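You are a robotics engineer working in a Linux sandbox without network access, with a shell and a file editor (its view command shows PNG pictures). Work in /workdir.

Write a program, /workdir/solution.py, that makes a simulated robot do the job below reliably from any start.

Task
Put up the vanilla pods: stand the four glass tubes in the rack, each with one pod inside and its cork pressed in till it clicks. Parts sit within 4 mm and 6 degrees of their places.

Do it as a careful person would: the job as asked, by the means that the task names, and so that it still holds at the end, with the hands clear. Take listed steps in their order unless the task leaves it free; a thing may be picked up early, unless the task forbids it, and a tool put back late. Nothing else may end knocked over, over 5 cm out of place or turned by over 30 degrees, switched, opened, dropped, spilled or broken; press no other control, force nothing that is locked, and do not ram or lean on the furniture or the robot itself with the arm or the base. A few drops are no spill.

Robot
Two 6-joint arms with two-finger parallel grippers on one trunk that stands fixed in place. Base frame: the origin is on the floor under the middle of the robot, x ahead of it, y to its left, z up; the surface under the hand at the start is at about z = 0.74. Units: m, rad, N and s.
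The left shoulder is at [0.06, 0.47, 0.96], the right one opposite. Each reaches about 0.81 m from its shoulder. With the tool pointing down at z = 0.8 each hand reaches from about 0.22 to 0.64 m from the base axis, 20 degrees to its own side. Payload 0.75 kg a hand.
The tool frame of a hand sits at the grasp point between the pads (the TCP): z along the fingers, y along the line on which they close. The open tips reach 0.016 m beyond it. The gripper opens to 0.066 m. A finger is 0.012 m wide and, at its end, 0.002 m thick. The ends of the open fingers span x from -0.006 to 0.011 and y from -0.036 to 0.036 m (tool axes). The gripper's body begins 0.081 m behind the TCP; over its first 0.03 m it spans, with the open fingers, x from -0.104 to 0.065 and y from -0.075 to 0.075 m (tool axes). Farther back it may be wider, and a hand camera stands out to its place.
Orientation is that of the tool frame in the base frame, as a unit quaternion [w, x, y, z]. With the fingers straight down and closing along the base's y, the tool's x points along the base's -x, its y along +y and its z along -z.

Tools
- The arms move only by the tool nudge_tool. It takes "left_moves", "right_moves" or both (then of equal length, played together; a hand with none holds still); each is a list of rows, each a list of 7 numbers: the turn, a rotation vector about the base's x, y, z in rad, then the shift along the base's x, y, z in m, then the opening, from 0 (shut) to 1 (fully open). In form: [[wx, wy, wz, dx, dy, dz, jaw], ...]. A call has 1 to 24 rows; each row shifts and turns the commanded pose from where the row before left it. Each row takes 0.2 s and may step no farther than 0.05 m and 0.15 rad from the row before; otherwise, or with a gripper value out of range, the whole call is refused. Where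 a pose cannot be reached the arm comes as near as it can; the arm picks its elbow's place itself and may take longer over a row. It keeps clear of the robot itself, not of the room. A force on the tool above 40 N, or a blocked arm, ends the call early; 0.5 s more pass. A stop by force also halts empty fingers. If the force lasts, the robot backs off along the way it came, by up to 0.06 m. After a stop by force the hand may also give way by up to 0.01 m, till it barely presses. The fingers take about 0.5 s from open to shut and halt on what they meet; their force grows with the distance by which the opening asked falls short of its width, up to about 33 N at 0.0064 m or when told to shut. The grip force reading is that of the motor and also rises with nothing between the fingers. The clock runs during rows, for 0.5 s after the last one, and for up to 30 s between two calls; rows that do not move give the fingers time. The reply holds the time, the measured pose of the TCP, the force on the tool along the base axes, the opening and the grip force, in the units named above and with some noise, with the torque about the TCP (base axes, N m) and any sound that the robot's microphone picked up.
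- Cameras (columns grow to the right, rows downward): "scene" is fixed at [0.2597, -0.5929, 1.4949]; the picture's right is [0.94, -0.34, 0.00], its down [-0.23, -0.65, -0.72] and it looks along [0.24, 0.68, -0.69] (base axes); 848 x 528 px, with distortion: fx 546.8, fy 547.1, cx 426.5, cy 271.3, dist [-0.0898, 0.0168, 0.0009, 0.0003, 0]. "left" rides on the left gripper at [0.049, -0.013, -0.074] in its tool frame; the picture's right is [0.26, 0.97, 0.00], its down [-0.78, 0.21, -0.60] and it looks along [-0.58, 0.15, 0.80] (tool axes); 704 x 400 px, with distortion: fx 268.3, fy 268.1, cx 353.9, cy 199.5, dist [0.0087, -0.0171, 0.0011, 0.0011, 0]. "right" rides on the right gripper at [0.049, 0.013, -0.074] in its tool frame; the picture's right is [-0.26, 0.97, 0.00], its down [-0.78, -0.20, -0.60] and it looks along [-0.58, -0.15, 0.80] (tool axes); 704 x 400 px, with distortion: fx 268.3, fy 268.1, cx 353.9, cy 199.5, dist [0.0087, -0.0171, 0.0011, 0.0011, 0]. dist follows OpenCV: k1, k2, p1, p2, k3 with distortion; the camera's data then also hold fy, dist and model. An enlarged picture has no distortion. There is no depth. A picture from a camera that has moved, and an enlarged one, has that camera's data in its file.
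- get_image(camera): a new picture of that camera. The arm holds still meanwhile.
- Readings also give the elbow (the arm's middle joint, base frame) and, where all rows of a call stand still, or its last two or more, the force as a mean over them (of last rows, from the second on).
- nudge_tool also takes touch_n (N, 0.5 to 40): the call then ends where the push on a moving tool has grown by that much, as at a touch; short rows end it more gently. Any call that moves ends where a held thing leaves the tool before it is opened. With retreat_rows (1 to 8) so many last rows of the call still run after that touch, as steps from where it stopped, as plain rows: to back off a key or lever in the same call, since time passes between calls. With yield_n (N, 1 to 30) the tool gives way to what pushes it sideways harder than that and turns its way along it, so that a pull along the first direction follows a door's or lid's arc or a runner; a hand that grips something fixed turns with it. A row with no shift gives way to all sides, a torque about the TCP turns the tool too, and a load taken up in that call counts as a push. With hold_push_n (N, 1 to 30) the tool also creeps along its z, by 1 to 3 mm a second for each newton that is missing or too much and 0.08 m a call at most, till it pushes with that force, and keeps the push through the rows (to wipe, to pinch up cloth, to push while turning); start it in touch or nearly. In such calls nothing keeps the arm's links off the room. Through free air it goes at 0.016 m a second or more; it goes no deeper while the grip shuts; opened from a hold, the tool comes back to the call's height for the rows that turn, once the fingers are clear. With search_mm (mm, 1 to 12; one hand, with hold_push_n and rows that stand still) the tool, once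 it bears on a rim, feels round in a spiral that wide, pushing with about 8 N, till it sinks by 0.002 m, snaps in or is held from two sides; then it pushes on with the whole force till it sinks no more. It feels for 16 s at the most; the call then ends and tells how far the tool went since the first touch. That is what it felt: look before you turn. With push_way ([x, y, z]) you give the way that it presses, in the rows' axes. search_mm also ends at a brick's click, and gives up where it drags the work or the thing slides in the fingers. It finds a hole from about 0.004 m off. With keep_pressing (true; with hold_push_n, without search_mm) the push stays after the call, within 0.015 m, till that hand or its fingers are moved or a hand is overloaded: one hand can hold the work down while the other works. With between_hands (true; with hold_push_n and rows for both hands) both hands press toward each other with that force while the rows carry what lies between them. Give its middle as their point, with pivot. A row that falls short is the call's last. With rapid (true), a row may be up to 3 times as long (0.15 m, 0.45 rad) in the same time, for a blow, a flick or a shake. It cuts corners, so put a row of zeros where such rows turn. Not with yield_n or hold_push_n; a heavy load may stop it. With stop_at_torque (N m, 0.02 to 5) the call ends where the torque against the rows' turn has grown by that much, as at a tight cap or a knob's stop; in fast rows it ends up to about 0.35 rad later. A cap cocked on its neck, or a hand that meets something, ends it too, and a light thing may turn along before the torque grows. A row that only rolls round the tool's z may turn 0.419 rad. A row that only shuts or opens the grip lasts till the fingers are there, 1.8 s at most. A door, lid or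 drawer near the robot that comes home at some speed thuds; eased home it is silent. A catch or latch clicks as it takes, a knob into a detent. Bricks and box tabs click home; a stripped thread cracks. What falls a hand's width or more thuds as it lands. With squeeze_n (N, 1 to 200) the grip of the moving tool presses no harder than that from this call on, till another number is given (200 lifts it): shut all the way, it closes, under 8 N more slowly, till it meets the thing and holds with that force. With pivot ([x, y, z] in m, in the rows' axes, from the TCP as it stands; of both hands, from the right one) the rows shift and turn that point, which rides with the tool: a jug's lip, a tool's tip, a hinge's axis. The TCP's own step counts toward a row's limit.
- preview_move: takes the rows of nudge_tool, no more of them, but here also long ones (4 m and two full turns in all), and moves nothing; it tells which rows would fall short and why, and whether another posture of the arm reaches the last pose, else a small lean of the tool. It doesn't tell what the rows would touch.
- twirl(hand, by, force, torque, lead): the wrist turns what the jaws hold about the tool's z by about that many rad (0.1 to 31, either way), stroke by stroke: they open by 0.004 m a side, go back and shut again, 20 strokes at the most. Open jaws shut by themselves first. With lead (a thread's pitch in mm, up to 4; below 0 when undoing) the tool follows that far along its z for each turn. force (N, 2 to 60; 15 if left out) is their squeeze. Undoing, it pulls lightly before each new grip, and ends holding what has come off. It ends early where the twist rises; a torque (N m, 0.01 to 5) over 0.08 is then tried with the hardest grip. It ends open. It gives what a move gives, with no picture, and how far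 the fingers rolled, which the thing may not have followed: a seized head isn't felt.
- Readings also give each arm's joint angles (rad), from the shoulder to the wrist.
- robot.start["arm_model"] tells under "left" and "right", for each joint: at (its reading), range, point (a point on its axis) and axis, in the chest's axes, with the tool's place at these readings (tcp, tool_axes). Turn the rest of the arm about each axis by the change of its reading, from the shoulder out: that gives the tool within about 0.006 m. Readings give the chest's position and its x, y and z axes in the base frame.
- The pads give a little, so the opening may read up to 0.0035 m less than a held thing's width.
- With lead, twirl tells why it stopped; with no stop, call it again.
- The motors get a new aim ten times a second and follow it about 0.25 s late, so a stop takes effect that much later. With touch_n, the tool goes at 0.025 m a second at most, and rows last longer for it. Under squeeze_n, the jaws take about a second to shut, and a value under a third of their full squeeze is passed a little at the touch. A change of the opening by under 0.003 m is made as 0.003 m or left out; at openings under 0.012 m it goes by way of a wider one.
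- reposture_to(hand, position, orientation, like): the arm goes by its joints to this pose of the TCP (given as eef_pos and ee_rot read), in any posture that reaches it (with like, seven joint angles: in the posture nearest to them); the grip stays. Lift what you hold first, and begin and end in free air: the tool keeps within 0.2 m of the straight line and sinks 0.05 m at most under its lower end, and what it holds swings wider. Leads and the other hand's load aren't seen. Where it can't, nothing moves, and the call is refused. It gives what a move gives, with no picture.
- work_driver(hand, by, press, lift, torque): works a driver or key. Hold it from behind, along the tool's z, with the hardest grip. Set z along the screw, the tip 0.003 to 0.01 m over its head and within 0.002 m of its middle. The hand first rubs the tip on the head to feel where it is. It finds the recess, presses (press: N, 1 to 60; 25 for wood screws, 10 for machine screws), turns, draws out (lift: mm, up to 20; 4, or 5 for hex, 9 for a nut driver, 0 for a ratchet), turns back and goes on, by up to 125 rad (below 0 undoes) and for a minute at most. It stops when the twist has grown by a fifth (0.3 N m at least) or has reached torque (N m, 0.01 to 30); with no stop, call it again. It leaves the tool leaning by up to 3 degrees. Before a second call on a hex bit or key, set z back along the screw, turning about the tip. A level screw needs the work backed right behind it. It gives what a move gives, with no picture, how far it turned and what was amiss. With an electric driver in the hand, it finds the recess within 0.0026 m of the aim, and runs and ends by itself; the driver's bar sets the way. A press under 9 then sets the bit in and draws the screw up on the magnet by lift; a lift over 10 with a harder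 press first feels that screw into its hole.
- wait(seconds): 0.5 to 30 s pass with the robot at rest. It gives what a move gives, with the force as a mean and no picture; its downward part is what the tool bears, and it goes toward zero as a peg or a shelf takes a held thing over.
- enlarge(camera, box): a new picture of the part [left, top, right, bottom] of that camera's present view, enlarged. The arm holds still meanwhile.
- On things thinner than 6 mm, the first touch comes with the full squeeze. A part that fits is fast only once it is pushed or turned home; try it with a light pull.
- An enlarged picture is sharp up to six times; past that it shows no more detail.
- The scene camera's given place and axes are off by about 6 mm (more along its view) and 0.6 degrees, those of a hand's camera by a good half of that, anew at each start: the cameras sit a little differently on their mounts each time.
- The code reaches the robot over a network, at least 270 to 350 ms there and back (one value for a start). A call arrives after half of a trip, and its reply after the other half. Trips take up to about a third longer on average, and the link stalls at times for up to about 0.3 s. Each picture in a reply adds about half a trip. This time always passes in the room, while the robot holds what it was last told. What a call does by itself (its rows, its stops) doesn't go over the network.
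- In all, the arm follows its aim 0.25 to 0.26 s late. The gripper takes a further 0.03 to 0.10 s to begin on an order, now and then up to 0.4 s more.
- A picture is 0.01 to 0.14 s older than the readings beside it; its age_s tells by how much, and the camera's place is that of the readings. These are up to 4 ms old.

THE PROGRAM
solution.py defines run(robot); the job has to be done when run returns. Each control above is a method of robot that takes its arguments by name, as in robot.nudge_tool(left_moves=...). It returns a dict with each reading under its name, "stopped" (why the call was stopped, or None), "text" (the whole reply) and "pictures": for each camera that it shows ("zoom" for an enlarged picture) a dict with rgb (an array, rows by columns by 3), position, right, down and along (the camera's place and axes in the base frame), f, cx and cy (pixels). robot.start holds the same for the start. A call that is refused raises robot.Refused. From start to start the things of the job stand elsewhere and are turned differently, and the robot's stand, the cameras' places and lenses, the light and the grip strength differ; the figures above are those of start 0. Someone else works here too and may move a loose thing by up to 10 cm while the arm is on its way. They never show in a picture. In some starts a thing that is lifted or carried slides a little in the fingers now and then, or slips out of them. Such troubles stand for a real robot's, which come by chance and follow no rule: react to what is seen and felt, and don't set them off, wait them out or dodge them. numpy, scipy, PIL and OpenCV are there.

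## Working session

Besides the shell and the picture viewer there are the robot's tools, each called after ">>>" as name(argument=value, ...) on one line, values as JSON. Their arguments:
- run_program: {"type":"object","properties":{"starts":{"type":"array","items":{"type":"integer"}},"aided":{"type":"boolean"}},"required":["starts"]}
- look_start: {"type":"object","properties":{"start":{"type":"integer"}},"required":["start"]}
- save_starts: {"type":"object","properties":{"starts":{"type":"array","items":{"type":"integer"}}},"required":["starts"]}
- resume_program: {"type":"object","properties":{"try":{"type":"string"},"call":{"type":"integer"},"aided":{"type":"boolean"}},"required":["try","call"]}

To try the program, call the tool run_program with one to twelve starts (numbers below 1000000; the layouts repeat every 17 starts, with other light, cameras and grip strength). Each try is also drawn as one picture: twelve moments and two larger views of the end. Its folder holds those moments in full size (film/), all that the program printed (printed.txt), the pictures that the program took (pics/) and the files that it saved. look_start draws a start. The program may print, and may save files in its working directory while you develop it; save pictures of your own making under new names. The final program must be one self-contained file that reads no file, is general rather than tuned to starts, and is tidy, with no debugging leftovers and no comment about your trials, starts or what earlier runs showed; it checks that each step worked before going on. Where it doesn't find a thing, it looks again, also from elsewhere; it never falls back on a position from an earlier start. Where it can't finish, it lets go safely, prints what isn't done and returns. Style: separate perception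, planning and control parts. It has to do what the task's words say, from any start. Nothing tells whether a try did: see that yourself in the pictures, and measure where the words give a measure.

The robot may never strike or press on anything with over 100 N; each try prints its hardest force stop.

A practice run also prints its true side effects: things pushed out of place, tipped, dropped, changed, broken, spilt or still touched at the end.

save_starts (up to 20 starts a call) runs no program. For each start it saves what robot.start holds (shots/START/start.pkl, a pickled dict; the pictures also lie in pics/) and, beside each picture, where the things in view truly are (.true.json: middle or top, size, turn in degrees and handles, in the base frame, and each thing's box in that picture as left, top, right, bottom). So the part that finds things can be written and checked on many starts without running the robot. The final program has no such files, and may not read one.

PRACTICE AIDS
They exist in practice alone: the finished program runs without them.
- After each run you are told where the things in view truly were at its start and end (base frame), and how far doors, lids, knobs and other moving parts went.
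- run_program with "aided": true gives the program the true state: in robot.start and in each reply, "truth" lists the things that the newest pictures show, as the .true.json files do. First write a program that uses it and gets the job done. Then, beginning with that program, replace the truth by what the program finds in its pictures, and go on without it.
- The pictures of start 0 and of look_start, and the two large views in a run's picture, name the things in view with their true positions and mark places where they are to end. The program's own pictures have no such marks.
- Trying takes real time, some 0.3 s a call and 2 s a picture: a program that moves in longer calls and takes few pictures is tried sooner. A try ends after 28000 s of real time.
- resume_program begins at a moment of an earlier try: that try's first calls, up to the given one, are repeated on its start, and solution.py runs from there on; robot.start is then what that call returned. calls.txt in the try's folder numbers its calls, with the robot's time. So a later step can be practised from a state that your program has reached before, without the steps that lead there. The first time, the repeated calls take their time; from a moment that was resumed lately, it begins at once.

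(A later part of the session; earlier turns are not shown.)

```bash
cd /workdir; cat src/b_see.py
```

```text
# =============================================================================
# Perception: views, calibration, finding and fitting things
# =============================================================================

TABLE_TONE = np.array([4.9, -0.4, 0.05])


class Camera:
    """A fixed camera, with the same interface for calibration as an arm."""

    ERROR_SPREAD = [0.006, 0.006, 0.01] + [0.01] * 3

    def __init__(self):
        self.errors = np.zeros(6)
        self.cast = np.zeros(3)

    def corrected(self, reported, q):
        return reported @ twist(self.errors)


def reported_pose(picture):
    pose = shift(picture["position"])
    axes = np.array([picture["right"], picture["down"], picture["along"]], float).T
    pose[:3, :3] = Rotation.from_matrix(axes).as_matrix()
    return pose


class View:
    """A picture without distortion, its carrier (an arm or the fixed camera) and what hides things."""

    def __init__(self, picture, carrier, q=None, blockers=()):
        self.rgb = np.ascontiguousarray(picture["rgb"])
        self.focal, self.middle = picture["f"], np.array([picture["cx"], picture["cy"]])
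        self.reported, self.carrier, self.q = reported_pose(picture), carrier, q
        self.size = np.array(self.rgb.shape[1::-1])
        self.blockers = blockers
        self.maps = {}
        self.refresh()

    def refresh(self):
        """Take over the carrier's calibration and draw how far off the robot is in each pixel."""
        self.pose = self.carrier.corrected(self.reported, self.q)
        self.hidden_beyond = np.full(self.rgb.shape[:2], 9.0, np.float32)
        drawn = [self.project(piece) for arm, q, opening in self.blockers for piece in arm.pieces(q, opening)]
        for pixels, depth in sorted(drawn, key=lambda entry: -entry[1].mean()):
            ahead = depth > 0.012
            if ahead.sum() > 2:
                hull = cv2.convexHull(np.clip(pixels[ahead], -9999, 9999).astype(np.int32))
                cv2.fillConvexPoly(self.hidden_beyond, hull, float(depth[ahead].mean()))
                cv2.polylines(self.hidden_beyond, [hull], True, float(depth[ahead].mean()), 7)

    def hide_behind(self, solid):
        """Note that a block hides what lies behind it."""
        pose, half, _ = solid
        camera = pose @ self.pose
        columns, rows = np.meshgrid(*[(np.arange(size) - middle) / self.focal for size, middle in zip(self.size, self.middle)])
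        rays = np.dstack([columns, rows, np.ones_like(rows)]) @ camera[:3, :3].T + 1e-9
        a, b = (-half - camera[:3, 3]) / rays, (half - camera[:3, 3]) / rays
        enters, leaves = np.minimum(a, b).max(-1), np.maximum(a, b).min(-1)
        np.minimum(self.hidden_beyond, np.where((0 < enters) & (enters < leaves), enters + 0.006, 9.0), out=self.hidden_beyond)

    def tones(self):
        """Log brightness, red against green and yellow against blue, without the camera's colour cast."""
        mixing = np.array([[0.33, 0.33, 0.33], [2, -2, 0], [0.8, 0.8, -1.6]])
        return cv2.transform(np.log(self.rgb.astype(np.float32) + 12), np.column_stack([mixing, -self.carrier.cast]))

    def project(self, points, pose=None):
        """Pixels and depths of world points."""
        pose = self.pose if pose is None else pose
        local = (points - pose[:3, 3]) @ pose[:3, :3]
        depth = local[..., 2]
        return local[..., :2] * (self.focal / np.maximum(depth, 0.005))[..., None] + self.middle, depth

    def lookup(self, image, pixels):
        flat = pixels.reshape(-1, 2).astype(np.float32)
        flat = np.resize(flat, (len(flat) // 1024 + 1, 1024, 2))
        values = cv2.remap(image, flat, None, cv2.INTER_LINEAR, borderMode=cv2.BORDER_REPLICATE)
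        return values.reshape((-1,) + image.shape[2:])[:pixels.size // 2].reshape(pixels.shape[:-1] + image.shape[2:])

    def shows(self, pixels, depth):
        inside = ((pixels > 2) & (pixels < self.size - 3)).all(-1) & (depth > 0.02)
        return inside & (depth < self.lookup(self.hidden_beyond, pixels))


def rectangle_edges(half, z, count):
    """Points along a rectangle and the outward direction at each."""
    along = np.linspace(-0.9, 0.9, count)
    points, outward = [], []
    for axis, sign in itertools.product((0, 1), (-1, 1)):
        side = np.zeros((count, 3))
        side[:, axis], side[:, 1 - axis], side[:, 2] = sign * half[axis], along * half[1 - axis], z
        points.append(side)
        outward.append(np.tile(sign * np.eye(3)[axis], (count, 1)))
    return np.vstack(points), np.vstack(outward)


def circle(count):
    angles = np.arange(count) * 2 * np.pi / count
    return np.stack([np.cos(angles), np.sin(angles), 0 * angles], -1)


def fixture_edges(name):
    """Points on a fixture's upper edges, their outward directions, and which lie round holes."""
    if name != "rack":
        points, outward = rectangle_edges(BOARD_HALF[name], BOARD_TOP, 14)
        return points, outward, np.zeros(len(points), bool)
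    points, outward = rectangle_edges(RACK_BLOCK_HALF, RACK_TOP, 8)
    rims = [HOLE_RADIUS * circle(12) + [x, 0, RACK_TOP] for x in HOLES]
    return (np.vstack([points] + rims), np.vstack([outward] + [circle(12)] * len(HOLES)),
            np.arange(len(points) + 12 * len(HOLES)) >= len(points))


def warmth(view):
    """Red against green: wood stands out from the table whatever the light."""
    rgb = cv2.GaussianBlur(view.rgb.astype(np.float32), (0, 0), 0.7)
    return (rgb[..., 0] - rgb[..., 1]) / (rgb[..., 0] + rgb[..., 1] + 20)


def fixture_map(view):
    """Two channels that are high on wood and in holes, scaled so that a clear edge is a step of one."""
    if "fixture" not in view.maps:
        grey = cv2.GaussianBlur(view.rgb.astype(np.float32).mean(2), (0, 0), 0.7)
        view.maps["fixture"] = np.dstack([warmth(view) / 0.11, -np.log(grey + 25) / 0.8])
    return view.maps["fixture"]


def edge_contrast(view, inner, outer, rim, pose=None):
    """Step between points inside and outside of fixture edges, and whether the view shows them."""
    (near, depth), (far, _) = view.project(inner, pose), view.project(outer, pose)
    steps = view.lookup(fixture_map(view), near) - view.lookup(fixture_map(view), far)
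    shown = view.shows(far, depth)
    return np.clip(np.where(rim, steps[..., 1], steps[..., 0]), -0.5, 1) * shown, shown


def fixture_score(views, name, places, spread):
    """How well a fixture fits the views at each place (x, y, yaw), from 0 to 1."""
    points, outward, rim = (column[::2] for column in fixture_edges(name))
    ledge = RACK_FOOT_HALF[1] - RACK_BLOCK_HALF[1] if name == "rack" else 0.0
    foot = points * [1, 1, 0] + TABLE * UP + (spread + ledge) * outward
    scores = []
    for chunk in np.array_split(places, len(places) // 4000 + 1):
        poses = flat_pose(*chunk.T)
        inner, outer, below = (carry(poses, each) for each in (points - spread * outward, points + spread * outward, foot))
        total, count = 0, 0
        for view in views:
            facing = (((view.pose[:3, 3] - inner) * (outer - inner)).sum(-1) > 0) & ~rim
            steps, shown = edge_contrast(view, inner, np.where(facing[..., None], below, outer), rim)
            total, count = total + steps, count + shown
        scores.append(total / np.maximum(count, 1) @ ((1 + rim) / (1 + rim).sum()))
    return np.concatenate(scores)


def climb(score, start, spread, rounds=6, count=120):
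    """Maximise a function of parameter rows by sampling round the best ones so far."""
    random = np.random.default_rng(1)
    best, cover = np.array(start, float), np.diag(np.square(spread))
    for _ in range(rounds):
        trials = np.vstack([best, random.multivariate_normal(best, cover, count)])
        values = score(trials)
        elite = trials[np.argsort(-values)[:count // 10]]
        cover = 0.8 * (elite - best).T @ (elite - best) / len(elite) + 0.1 * cover
        best = elite[0]
    return best, values.max()


FIXTURE_RANGE = {  # x, y, yaw
    "tube board": ((0.44, 0.70), (0.18, 0.58), (-0.45, 0.45)),
    "pod board": ((0.44, 0.70), (-0.38, 0.02), (-0.45, 0.45)),
    "rack": ((0.27, 0.73), (-0.22, 0.36), (-np.pi / 2, np.pi / 2))}


def find_fixture(views, name):
    """Place (x, y, yaw) of a board or of the rack, or None."""
    steps = np.array([0.012, 0.012, 0.12])
    places = np.column_stack(grid(*[np.arange(*span, step) for span, step in zip(FIXTURE_RANGE[name], steps)]))
    seeds = places[np.argsort(-fixture_score(views, name, places, 0.009))[:4]]
    place, score = max((climb(lambda rows: fixture_score(views, name, rows, 0.004), seed, steps / 2)
                        for seed in seeds), key=lambda found: found[1])
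    return place if score > 0.4 else None


def refit_fixture(views, name, place):
    """Place of a fixture that is about where it was, or None."""
    place = climb(lambda rows: fixture_score(views, name, rows, 0.003), place, [0.004, 0.004, 0.03], 5)[0]
    return place if fixture_score(views, name, place[None], 0.004)[0] > 0.3 else None


def rack_outline(place):
    return carry(flat_pose(*place), box_points([-0.14, 0.14], [-0.07, 0.07], [TABLE, RACK_TOP]))


def placed_edges(fixtures):
    """Edge points, outward directions and rim flags of all fixtures, in the world."""
    columns = []
    for name, place in fixtures.items():
        points, outward, rim = fixture_edges(name)
        pose = flat_pose(*place)
        columns.append((carry(pose, points), outward @ pose[:3, :3].T, rim))
    return [np.concatenate(column) for column in zip(*columns)]


def aim_roughly(view, fixtures):
    """Match the fixtures' edges by turning the camera only. Returns edge indices, pixels and normals."""
    points, outward, rim = placed_edges(fixtures)
    spread = np.minimum(0.022 * np.linalg.norm(points - view.pose[:3, 3], axis=1), 0.009)[:, None] * outward
    probes = [carry(inverse(view.pose), points + sign * spread) for sign in (-1, 1)]

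    def score(turns):
        spins = twist(np.column_stack([0 * turns, turns]))
        inner, outer = (carry(inverse(spins), each) for each in probes)
        return edge_contrast(view, inner, outer, rim, np.eye(4))[0].sum(-1)

    span = np.radians(np.arange(-9, 9.1, 1.2))
    turns = np.column_stack(grid(span, span, span[1::3]))
    best, _ = climb(score, turns[score(turns).argmax()], np.radians([0.7, 0.7, 1.5]), 3)
    return match_edges(view, fixtures, 0.02, view.pose @ twist(np.r_[0, 0, 0, best]))


def match_edges(view, fixtures, reach, pose=None):
    """Find the fixtures' edges within the angle `reach` of where they should be."""
    pose = view.pose if pose is None else pose
    points, outward, rim = placed_edges(fixtures)
    pixels, depth = view.project(points, pose)
    along = unit(view.project(points + 1e-4 * np.cross(outward, UP), pose)[0] - pixels)
    normals = along[:, ::-1] * [1, -1]
    normals *= np.sign(((view.project(points + 1e-4 * outward, pose)[0] - pixels) * normals).sum(1))[:, None]
    width = max(1.0, view.focal * 0.0008 / np.linalg.norm(points.mean(0) - pose[:3, 3]))
    span = max(2.0, reach * view.focal * min(1.0, 0.35 / np.linalg.norm(points.mean(0) - pose[:3, 3])))
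    offsets = np.arange(-int(4 * span / width) - 4, int(4 * span / width) + 5) * width / 4
    probes = pixels[:, None] + normals[:, None] * offsets[:, None]
    values = view.lookup(fixture_map(view), probes)
    colours = view.lookup(view.rgb.astype(np.float32), probes)
    profile = np.where(rim[:, None], -colours.mean(-1), colours[..., 0] - colours[..., 1])
    fall = cv2.blur(profile[:, :-8] - profile[:, 8:], (3, 1))
    peak = fall.argmax(1)
    rows = np.arange(len(points))
    step = (values[rows, peak] - values[rows, peak + 8])[rows, rim.astype(int)]
    found = probes[rows, peak + 4]
    faces_away = ((pose[:3, 3] - points) * outward).sum(1) < 0
    good = (view.shows(found, depth) & (rim | faces_away) & (step > 0.35)
            & (peak > 0) & (peak < fall.shape[1] - 1))
    return np.flatnonzero(good), found[good], normals[good]


def adjust(views, matches, fixtures, carriers, softness):
    """Bundle adjustment of the fixtures' places and the carriers' errors; returns the median miss in pixels."""
    blocks = [carrier.errors for carrier in carriers] + list(fixtures.values())
    priors = np.concatenate([carrier.ERROR_SPREAD for carrier in carriers] + [[0.02, 0.02, 0.1]] * len(fixtures))
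    slots = [(values, k) for values in blocks for k in range(len(values))]
    errors = sum(len(carrier.errors) for carrier in carriers)

    def misses(view, match, points):
        indices, pixels, normals = match
        seen = view.project(points[indices], view.carrier.corrected(view.reported, view.q))[0]
        return ((seen - pixels) * normals).sum(1) / max(1.0, view.focal / 1000)

    for _ in range(2):
        points = placed_edges(fixtures)[0]
        now = [misses(view, match, points) for view, match in zip(views, matches)]
        slopes = np.zeros((sum(map(len, now)), len(slots)))
        for column, (values, k) in enumerate(slots):
            values[k] += 1e-5
            moved = points if column < errors else placed_edges(fixtures)[0]
            slopes[:, column] = 1e5 * np.concatenate([
                misses(view, match, moved) - before if column >= errors or values is view.carrier.errors
                else 0 * before for view, match, before in zip(views, matches, now)])
            values[k] -= 1e-5
        miss = np.concatenate(now)
        weighted = slopes.T / (1 + (miss / softness) ** 2) / max(1.0, softness ** 2)
        pull = np.array([values[k] for values, k in slots]) * (np.arange(len(slots)) < errors) / priors ** 2
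        change = np.linalg.solve(weighted @ slopes + np.diag(priors ** -2.0), -weighted @ miss - pull)
        for (values, k), amount in zip(slots, change):
            values[k] += amount
    return float(np.median(np.abs(miss))) if len(miss) else np.inf


def balance_colours(views, fixtures):
    """Set each camera's colour cast so that the bare table has its usual tone."""
    points = WORK_AREA[gap(WORK_AREA, world_solids(World(fixtures))[1:]) > 0.04]
    samples = {}
    for view in views:
        pixels, depth = view.project(points)
        samples.setdefault(view.carrier, []).extend(view.lookup(view.tones(), pixels)[view.shows(pixels, depth)])
    for carrier, tones in samples.items():
        carrier.cast += (np.median(tones, 0) - TABLE_TONE) * [0, 1, 1]


def calibrate(views, fixtures):
    """Estimate the errors of the arms and cameras. Returns whether all of them fit their views well."""
    carriers = list(dict.fromkeys(view.carrier for view in views))
    matches = [aim_roughly(view, fixtures) if view.q is not None else match_edges(view, fixtures, 0.03)
               for view in views]
    for softness in (20, 8, 3):
        adjust(views, matches, fixtures, carriers, softness)
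    for reach, softness in ((0.03, 2.5), (0.02, 1.5), (0.012, 1.0), (0.008, 0.7)):
        for view in views:
            view.refresh()
        if reach == 0.02:
            for name, place in fixtures.items():
                place[:] = climb(lambda rows: fixture_score(views, name, rows, 0.005), place, [0.01, 0.01, 0.02], 4)[0]
        matches = [match_edges(view, fixtures, reach) for view in views]
        miss = adjust(views, matches, fixtures, carriers, softness)
    for view in views:
        view.refresh()
    good = [view.carrier for view, match in zip(views, matches) if len(match[0]) > 15]
    return miss < 0.5 and all(good.count(carrier) >= 6 for carrier in carriers if isinstance(carrier, Arm))
```

```bash
cd /workdir; cat src/b_parts.py
```

```text
def flanks(heights, radii):
    """Strokes along both sides of a turned body, in the frame whose x axis faces the eye."""
    ends = np.column_stack([np.zeros(len(heights)), np.broadcast_to(radii, len(heights)), heights])
    side = ends[:-1, None] + np.linspace(0.15, 0.85, 3)[:, None] * np.diff(ends, axis=0)[:, None]
    return np.vstack([side, side[:, ::-1] * [1, -1, 1]])


def arcs(height, radius, count, span=np.pi):
    """Strokes round a circle; the middle of the span faces the eye."""
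    angles = span * ((2 * np.arange(count)[:, None] + np.linspace(0.3, 1.7, 3)) / count - 1)
    return np.stack([radius * np.cos(angles), radius * np.sin(angles), np.full_like(angles, height)], -1)


class Outline:
    """How a kind of part looks.

    `edges` are pairs of strokes, of three points each, and their weight. `faces` are
    points on its surface with their usual tone, the spread of that tone, and a weight.
    """

    SLOPES = np.radians(np.arange(-90, 91, 3))

    def __init__(self, kind, edges, faces):
        self.kind = kind
        self.strokes = np.vstack([strokes for strokes, _ in edges])
        self.points = np.vstack([self.strokes.reshape(-1, 3)] + [face[0].reshape(-1, 3) for face in faces])
        self.tones, self.spreads, face_weights = (np.array([face[k] for face in faces for _ in range(face[0].size // 3)])
                                                  for k in (1, 2, 3))
        edge_weights = np.concatenate([np.full(len(strokes), weight) for strokes, weight in edges])
        self.weights = np.array([self.weights_from(slope, edge_weights, face_weights) for slope in self.SLOPES])

    def weights_from(self, slope, edge_weights, face_weights):
        """Weights for an eye at a slope: nothing for what the part hides, less for strokes that coincide."""
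        if self.kind != "cork":
            return np.r_[edge_weights, face_weights]
        rays = self.points[:, None] + np.outer(np.arange(0.002, 0.03, 0.001), [np.cos(slope), 0, np.sin(slope)])
        body = [cylinder(np.eye(4), *size) for size in ((0.0134, 0.0004, 0.0115), (0.012, 0, 0.0128),
                                                        (0.0084, -0.0105, 0), (0.007, -0.0128, 0))]
        edge_free, face_free = np.split(gap(rays, body).min(1) > 0, [3 * len(self.strokes)])
        flat = self.strokes @ np.array([[0, 1, 0], [-np.sin(slope), 0, np.cos(slope)]]).T
        way = flat[:, 2] - flat[:, 0]
        lengths = edge_weights * edge_free.reshape(-1, 3).all(1) * np.linalg.norm(way, axis=1) / 0.006
        apart = (flat[:, None, 1] - flat[:, 1]) @ [1, 1j] / (unit(way) @ [1, 1j] + 1e-9)[:, None]
        same = np.exp(-(apart.real / 0.004) ** 2 - (apart.imag / 0.002) ** 2) * (unit(way) @ unit(way).T) ** 2
        return np.r_[lengths / np.maximum(same @ lengths / (lengths + 1e-9), 1), face_weights * face_free]

    def project(self, view, poses):
        """Pixels and depths of the points for each pose, and the weights of what the view shows."""
        eye = np.einsum("nji,nj->ni", poses[:, :3, :3], view.pose[:3, 3] - poses[:, :3, 3])
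        heading, slope = np.arctan2(eye[:, 1], eye[:, 0]), np.arcsin(unit(eye)[:, 2])
        points = carry(poses @ turn(2, heading), self.points)
        if self.kind == "pod":
            points += poses[:, None, :3, 1] * pod_bow(self.points[:, 2])[:, None]
        pixels, depth = view.project(points)
        edges, faces = np.split(view.shows(pixels, depth), [3 * len(self.strokes)], 1)
        shown = np.hstack([edges.reshape(len(poses), -1, 3).all(2), faces])
        return pixels, depth, shown * self.weights[np.rint(np.degrees(slope) / 3 + 30).astype(int)]

    def evidence(self, view, poses, reach):
        """For each pose, how well each stroke and face point fits the view, from 0 to 1, and their weights."""
        pixels, depth, weights = self.project(view, poses)
        image, edges = part_maps(view, reach * view.focal / max(np.median(depth[0]), 0.05))
        strokes, faces = np.split(pixels, [3 * len(self.strokes)], 1)
        strokes = strokes.reshape(len(poses), -1, 3, 2)
        x, y = np.moveaxis(unit(strokes[:, :, 2] - strokes[:, :, 0]), -1, 0)
        found = view.lookup(edges, strokes).mean(2)
        return np.hstack([1.6 * (found[..., 0] * (y * y - x * x) - found[..., 1] * 2 * x * y),
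                          likeness(view.lookup(image, faces), self.tones, self.spreads)]), weights


def likeness(tones, usual, spread):
    return np.exp(-0.5 * (((tones - usual) / spread) ** 2).sum(-1))


LABEL_TONE = (5.1, 0.06, 0.27), (0.4, 0.09, 0.12)
POD_TONE = (4.05, 0.4, 0.38), (0.35, 0.15, 0.18)
HEAD_TONE = (4.55, 0.6, 0.8), (0.55, 0.13, 0.25)
PLUG_TONE = (4.55, 0.43, 0.82), (0.55, 0.1, 0.2)


@functools.cache
def outline(kind):
    if kind == "tube":
        half, label, glass = LENGTH[kind] / 2, 0.0123, 0.011
        return Outline(kind, [(flanks(np.linspace(-half, LABEL[0], 6), glass), 0.8),
                              (flanks([LABEL[1], half], glass), 0.8), (flanks(LABEL, label), 2.5),
                              (arcs(LABEL[0], label, 3, 1.3), 1.0), (arcs(LABEL[1], label, 3, 1.3), 1.0),
                              (arcs(-half, glass, 6), 0.4), (arcs(half, glass, 6), 0.4)],
                       [(np.vstack([arcs(z, label, 2, 1.0) for z in np.linspace(*LABEL, 7)[1::2]]), *LABEL_TONE, 0.3)])
    if kind == "pod":
        heights = np.linspace(-0.5, 0.5, 13) * LENGTH[kind]
        tips = np.array([[[0, y, z] for y in (-0.0007, 0, 0.0007)] for z in heights[[0, -1]]])
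        return Outline(kind, [(flanks(heights, np.interp(heights, *POD_PROFILE)), 1.0), (tips, 1.5)],
                       [(np.linspace(-0.065, 0.065, 18)[:, None] * UP, *POD_TONE, 0.5)])
    return Outline(kind, [(flanks([0.0005, 0.0115], 0.014), 1.0), (flanks([-0.0105, -0.0005], 0.009), 1.0),
                          (arcs(0.013, 0.0126, 10), 0.7), (arcs(0.0115, 0.014, 10), 1.0),
                          (arcs(0.0, 0.014, 10), 1.0), (arcs(-0.013, 0.0076, 6), 1.0),
                          (arcs(-0.0005, 0.009, 6), 0.7)],
                   [(np.vstack([arcs(0.013, 0.009, 3), arcs(0.013, 0.004, 1), arcs(0.0, 0.0118, 3),
                                arcs(0.006, 0.014, 2, 1.2)]), *HEAD_TONE, 0.4),
                    (np.vstack([arcs(-0.013, 0.0045, 2), arcs(-0.007, 0.009, 1, 1.2)]), *PLUG_TONE, 0.4)])


def part_maps(view, blur):
    """The picture's tones and edges, blurred by about so many pixels.

    An edge is the doubled angle of its normal, as a vector that is the longer the clearer the edge is.
    """
    level = max(0, round(2 * np.log2(blur / 0.8)))
    if level not in view.maps:
        blur = 0.8 * 2 ** (level / 2)
        image = cv2.GaussianBlur(view.tones(), (0, 0), blur)
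        dx, dy = (cv2.Sobel(image, -1, *order, scale=blur / 8) for order in ((1, 0), (0, 1)))
        xx, yy, xy = (cv2.transform(product, np.array([[0.65, 1.2, 0.5]])) for product in (dx * dx, dy * dy, dx * dy))
        scale = 0.65 * (xx + yy) + 1.3 * cv2.GaussianBlur(xx + yy, (0, 0), 2.5 * blur) + 0.03 ** 2
        view.maps[level] = image, np.dstack([(xx - yy) / scale, 2 * xy / scale])
    return view.maps[level]


def scoring(views, kind, reach, prior=lambda poses: 0):
    """A function that tells the evidence for a part at each of some poses; edges count within the reach."""
    def score(poses):
        values = np.zeros(len(poses))
        for view, chunk in itertools.product(views, np.array_split(np.arange(len(poses)), len(poses) // 2000 + 1)):
            fits, weights = outline(kind).evidence(view, poses[chunk], reach)
            values[chunk] += ((fits - CHANCE_FIT) * weights).sum(1)
        return values + prior(poses)
    return score


def rated(views, kind, pose):
    """The part with a score from 0 to 1, which is high where enough is shown and edges and colours fit all round."""
    model = outline(kind)
    fits, weights = (np.vstack(column) for column in zip(*[model.evidence(view, pose[None], 0.0007) for view in views]))
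    edges, colours = ((np.sqrt(np.clip(fit, 0, 1)) * weight).sum() / (weight.sum() + 0.5)
                      for fit, weight in zip(*[np.split(each, [len(model.strokes)], 1) for each in (fits, weights)]))
    share = weights.sum(1).max() / model.weights.sum(1).mean()
    return Part(kind, pose, float(edges ** 2 * colours ** 0.7 * min(1.0, 0.4 + share)))


def improve(score, pose, spread):
    """The pose near the given one with the best score; the spread is along and about its own axes."""
    return pose @ twist(climb(lambda rows: score(pose @ twist(rows)), np.zeros(6), spread, 5, 100)[0])


def leading_poses(score, poses, kind, count):
    """The best poses that differ clearly from each other."""
    values, ends = score(poses), carry(poses, spine(kind, 2))
    chosen = []
    for _ in range(count):
        chosen.append(values.argmax())
        values[np.linalg.norm(ends - ends[chosen[-1]], axis=-1).max(-1) < 0.009] = -np.inf
    return poses[chosen]


def fit_part(views, kind, starts, prior):
    """The pose that fits best, from any of the starts."""
    fits = []
    for pose in starts:
        for reach, spread in ((0.001, 0.002), (0.0006, 0.0007)):
            score = scoring(views, kind, reach, prior)
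            if kind == "pod":
                pose = leading_poses(score, pose @ turn(2, SPINS[::4]), kind, 1)[0]
            pose = improve(score, pose, [spread] * 3 + [1.5 * spread / LENGTH[kind]] * 2 + [0.3 * (kind == "pod")])
        fits.append(pose)
    return leading_poses(score, np.array(fits), kind, 1)[0]


def doubt(misses, spread):
    """Cost of misses that are mostly within the spread, but now and then far beyond it."""
    return 1.5 * np.log1p((misses / spread) ** 2).reshape(len(misses), -1).sum(1)


def resting(kind, fixtures):
    """Prior of a loose part: it lies on the table or on a fixture; a cork often stands on an end."""
    supports = [TABLE_TOP] + [solid for name, place in fixtures.items()
                              for solid in fixture_solids(name, place, bare=True)]
    if kind != "cork":
        radius = RADIUS[kind] if kind == "tube" else max(POD_PROFILE[1])
        return lambda poses: -doubt(gap(carry(poses, spine(kind, 20)), supports).reshape(-1, 2, 10).min(2) - radius, 0.0015)
    rims = np.vstack([radius * circle(12) + height * UP
                      for height, radius in ((0.013, 0.0126), (0.011, 0.014), (0.0, 0.014), (-0.013, 0.0076))])
    return lambda poses: (-doubt(gap(carry(poses, rims), supports).min(1) - 0.0005, 0.002)
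                          + 1.5 * np.exp((poses[:, 2, 2] ** 2 - 1) / 0.01))


def colour_spots(views, kind, area):
    """Points of the area (corners) where a kind's colour stands out, each with the view that shows it best."""
    xs, ys = (np.arange(area[:, k].min(), area[:, k].max(), 0.002) for k in (0, 1))
    points = box_points(xs, ys, [TABLE + 0.026]).reshape(len(xs), len(ys), 3)
    tones, blur = {"tube": ([LABEL_TONE], 2.5), "pod": ([POD_TONE], 1.5), "cork": ([HEAD_TONE, PLUG_TONE], 3.5)}[kind]
    blobs = []
    for view in views:
        pixels, depth = view.project(points)
        seen = view.lookup(part_maps(view, 1)[0], pixels)
        like = np.max([likeness(seen, *tone) for tone in tones], 0) * view.shows(pixels, depth)
        blobs.append(cv2.GaussianBlur(like, (0, 0), blur) - cv2.GaussianBlur(like, (0, 0), 3 * blur))
    best = np.max(blobs, 0)
    peaks = np.argwhere((best > 0.04) & (best == cv2.dilate(best, np.ones((11, 11)))))
    peaks = peaks[np.argsort(-best[tuple(peaks.T)])][:40]
    return [(points[i, j], views[np.argmax([blob[i, j] for blob in blobs])]) for i, j in peaks]


def cork_poses(middles):
    """Corks turned every way, at each of the points."""
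    tilt, heading = np.radians([(tilt, heading) for tilt in (0, 30, 64, 90, 120, 150, 180)
                                for heading in range(0, 360, 15 if tilt % 180 else 360)]).T
    return (shift(middles)[:, None] @ turn(2, heading) @ turn(1, tilt)).reshape(-1, 4, 4)


def spot_poses(kind, spot):
    """Poses that a part whose colour shows at the spot may have."""
    if kind == "cork":
        return cork_poses(spot + box_points(*[np.arange(-0.008, 0.009, 0.004)] * 2, [-0.006]))
    near = np.array([-0.0035, 0.0, 0.0035])
    heights, asides = (np.mean(LABEL) + near, near) if kind == "tube" else (np.arange(-0.05, 0.051, 0.01), [0.0])
    heading, height, aside = grid(np.radians(np.arange(0, 360, 4)), heights, asides)
    return shift(spot) @ turn(2, heading) @ turn(1, np.pi / 2) @ shift(np.column_stack([0 * aside, aside, -height]))


def look_alikes(kind, pose, eye):
    """Poses that look much the same from the eye: nearer or farther, and pitched."""
    ray = unit(pose[:3, 3] - eye)
    depth, pitch = grid(np.arange(-0.06, 0.031, 0.002), [0.0] if kind == "cork" else np.radians(np.arange(-36, 37, 3)))
    poses = twist(np.outer(pitch, np.r_[0, 0, 0, unit(np.cross(ray, pose[:3, 2]))])) @ pose
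    poses[:, :3, 3] = pose[:3, 3] + np.outer(depth, ray)
    return poses


def fit_loose(views, kind, pose, prior):
    """The loose part near a pose, whichever way round it lies."""
    views = views_of(views, pose)
    if kind == "cork":
        poses = cork_poses(pose[:3, 3] + box_points(*[(-0.004, 0.0, 0.004)] * 3))
        others = leading_poses(scoring(views, kind, 0.0013, prior), poses, kind, 5)
    else:
        others = [pose @ turn(0, np.pi)]
    return rated(views, kind, fit_part(views, kind, [pose, *others], prior))


def find_loose(views, kind, fixtures, area, guesses=()):
    """Loose parts of a kind in the area, the clearest first; `guesses` are poses where they may be."""
    prior, rough = resting(kind, fixtures), []
    for spot, view in colour_spots(views, kind, area):
        poses = spot_poses(kind, spot)
        values = scoring([view], kind, 0.0016)(poses)
        rough.append((values.max(), poses[values.argmax()], view))
    starts = list(guesses)
    for _, pose, view in sorted(rough, key=lambda entry: -entry[0])[:5 if guesses else 10]:
        spread = [0.0015, 0.0015, 0.005 if kind == "pod" else 0.002] + [0.004 / LENGTH[kind]] * 2 + [0.5]
        poses = look_alikes(kind, improve(scoring([view], kind, 0.001), pose, spread), view.pose[:3, 3])
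        starts.append(poses[scoring(views_of(views, pose), kind, 0.001, prior)(poses).argmax()])
    found = []
    for part in sorted((fit_loose(views, kind, pose, prior) for pose in starts), key=lambda part: -part.score):
        if part.score > CLEAR_FIT[kind] and not any(overlap(part, other) for other in found):
            found.append(part)
    return found


def views_of(views, pose):
    """The views that hold the place of a pose."""
    margins = [np.abs(view.project(pose[None, :3, 3])[0][0] / view.size - 0.5).max() for view in views]
    return [view for view, margin in zip(views, margins) if margin <= max(0.5, min(margins))]


def overlap(a, b):
    """Whether two parts of a kind are in truth the same one."""
    apart = np.linalg.norm(carry(a.pose, spine(a.kind, 21))[:, None] - carry(b.pose, spine(b.kind, 21)), axis=-1)
    return (apart.min(1) < 0.005 + RADIUS[a.kind]).mean() > 0.25


def refit_loose(views, part, fixtures):
    """A loose part as seen anew near where it was, or None."""
    parts = find_loose(views, part.kind, fixtures, surround(part, 0.03), [part.pose])
    return next((each for each in parts if distance(each.pose, part.pose) < 0.025), None)


def refit_held(views, held, tool):
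    """A held part as it truly sits in the fingers, where it may have slid and turned; or None."""
    kind, centre = held.kind, np.array([PAD_X, 0, HANDLING[held.kind].depth])
    gripped = carry(inverse(held.pose), centre[None])[0, 2] * UP

    def prior(poses):
        in_hand = inverse(tool) @ poses
        off = carry(in_hand, gripped[None])[:, 0]
        slid = off - carry(held.pose, gripped[None])
        turned = np.linalg.norm(in_hand[:, :3, 2] - held.pose[:3, 2], axis=1)
        return -doubt(np.column_stack([off[:, 1] / 0.0015, in_hand[:, 1, 2] / 0.03,
                                       np.linalg.norm(slid, axis=1) / 0.005, turned / 0.08]), 1)

    angles = np.arange(-180, 180, 10) if kind == "cork" else np.arange(-40, 41, 2)
    angle, along, across = grid(np.radians(angles), np.arange(-0.12, 0.13, 0.02) * max(LENGTH[kind], 0.07),
                                np.arange(-0.006, 0.007, 0.002))
    poses = tool @ shift(centre) @ turn(1, angle) @ shift(-centre) @ held.pose
    poses[:, :3, 3] += along[:, None] * poses[:, :3, 2] + across[:, None] * np.cross(tool[:3, 1], poses[:, :3, 2])
    starts = [tool @ held.pose, *leading_poses(scoring(views, kind, 0.0012, prior), poses, kind, 3)]
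    part = rated(views, kind, fit_part(views, kind, starts, prior))
    return Part(kind, inverse(tool) @ part.pose, part.score) if part.score > FAINT_FIT else None


def fit_seated(views, kind, seat):
    """A tube or cork that stands upright at its seat or a little beside it."""
    def prior(poses):
        return -0.5 * (((poses[:, :3, 3] - seat[:3, 3]) / [0.003, 0.003, 0.002]) ** 2).sum(1)

    place = np.zeros(3)
    for reach, spread in ((0.001, 0.002), (0.0006, 0.0007)):
        score = scoring(views, kind, reach, prior)
        place = climb(lambda rows: score(shift(rows) @ seat), place, [spread] * 3, 4, 80)[0]
    return rated(views, kind, shift(place) @ seat)


def pod_shadow(view, seat):
    """How much darker than beside it the darkest line down a standing tube is; None if too little is shown."""
    way = view.pose[:3, 3] - seat[:3, 3]
    across = unit(np.cross(UP, way))
    low, high = grid(*[np.arange(-0.008, 0.0081, 0.001)] * 2)
    share = np.linspace(0, 1, 16)
    aside = (np.outer(low, 1 - share) + np.outer(high, share))[..., None] + [-0.005, -0.0012, 0.0012, 0.005]
    heights = RACK_TOP + 0.008 + 0.066 * share - seat[2, 3]
    pixels, depth = view.project(seat[:3, 3] + aside[..., None] * across + heights[:, None, None] * UP)
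    shown = view.shows(pixels, depth).all((0, 2))
    if shown.sum() < 10 or abs(unit(way)[2]) > 0.75:
        return None
    light = view.lookup(part_maps(view, 0.0006 * view.focal / depth.mean())[0], pixels)[:, shown, :, 0]
    darker = np.minimum(light[..., 0], light[..., 3]) - np.maximum(light[..., 1], light[..., 2])
    return float(np.median(darker, 1).max())


CHANCE_FIT = 0.3
FAINT_FIT = 0.1
CLEAR_FIT = {"tube": 0.2, "pod": 0.2, "cork": 0.2}
```

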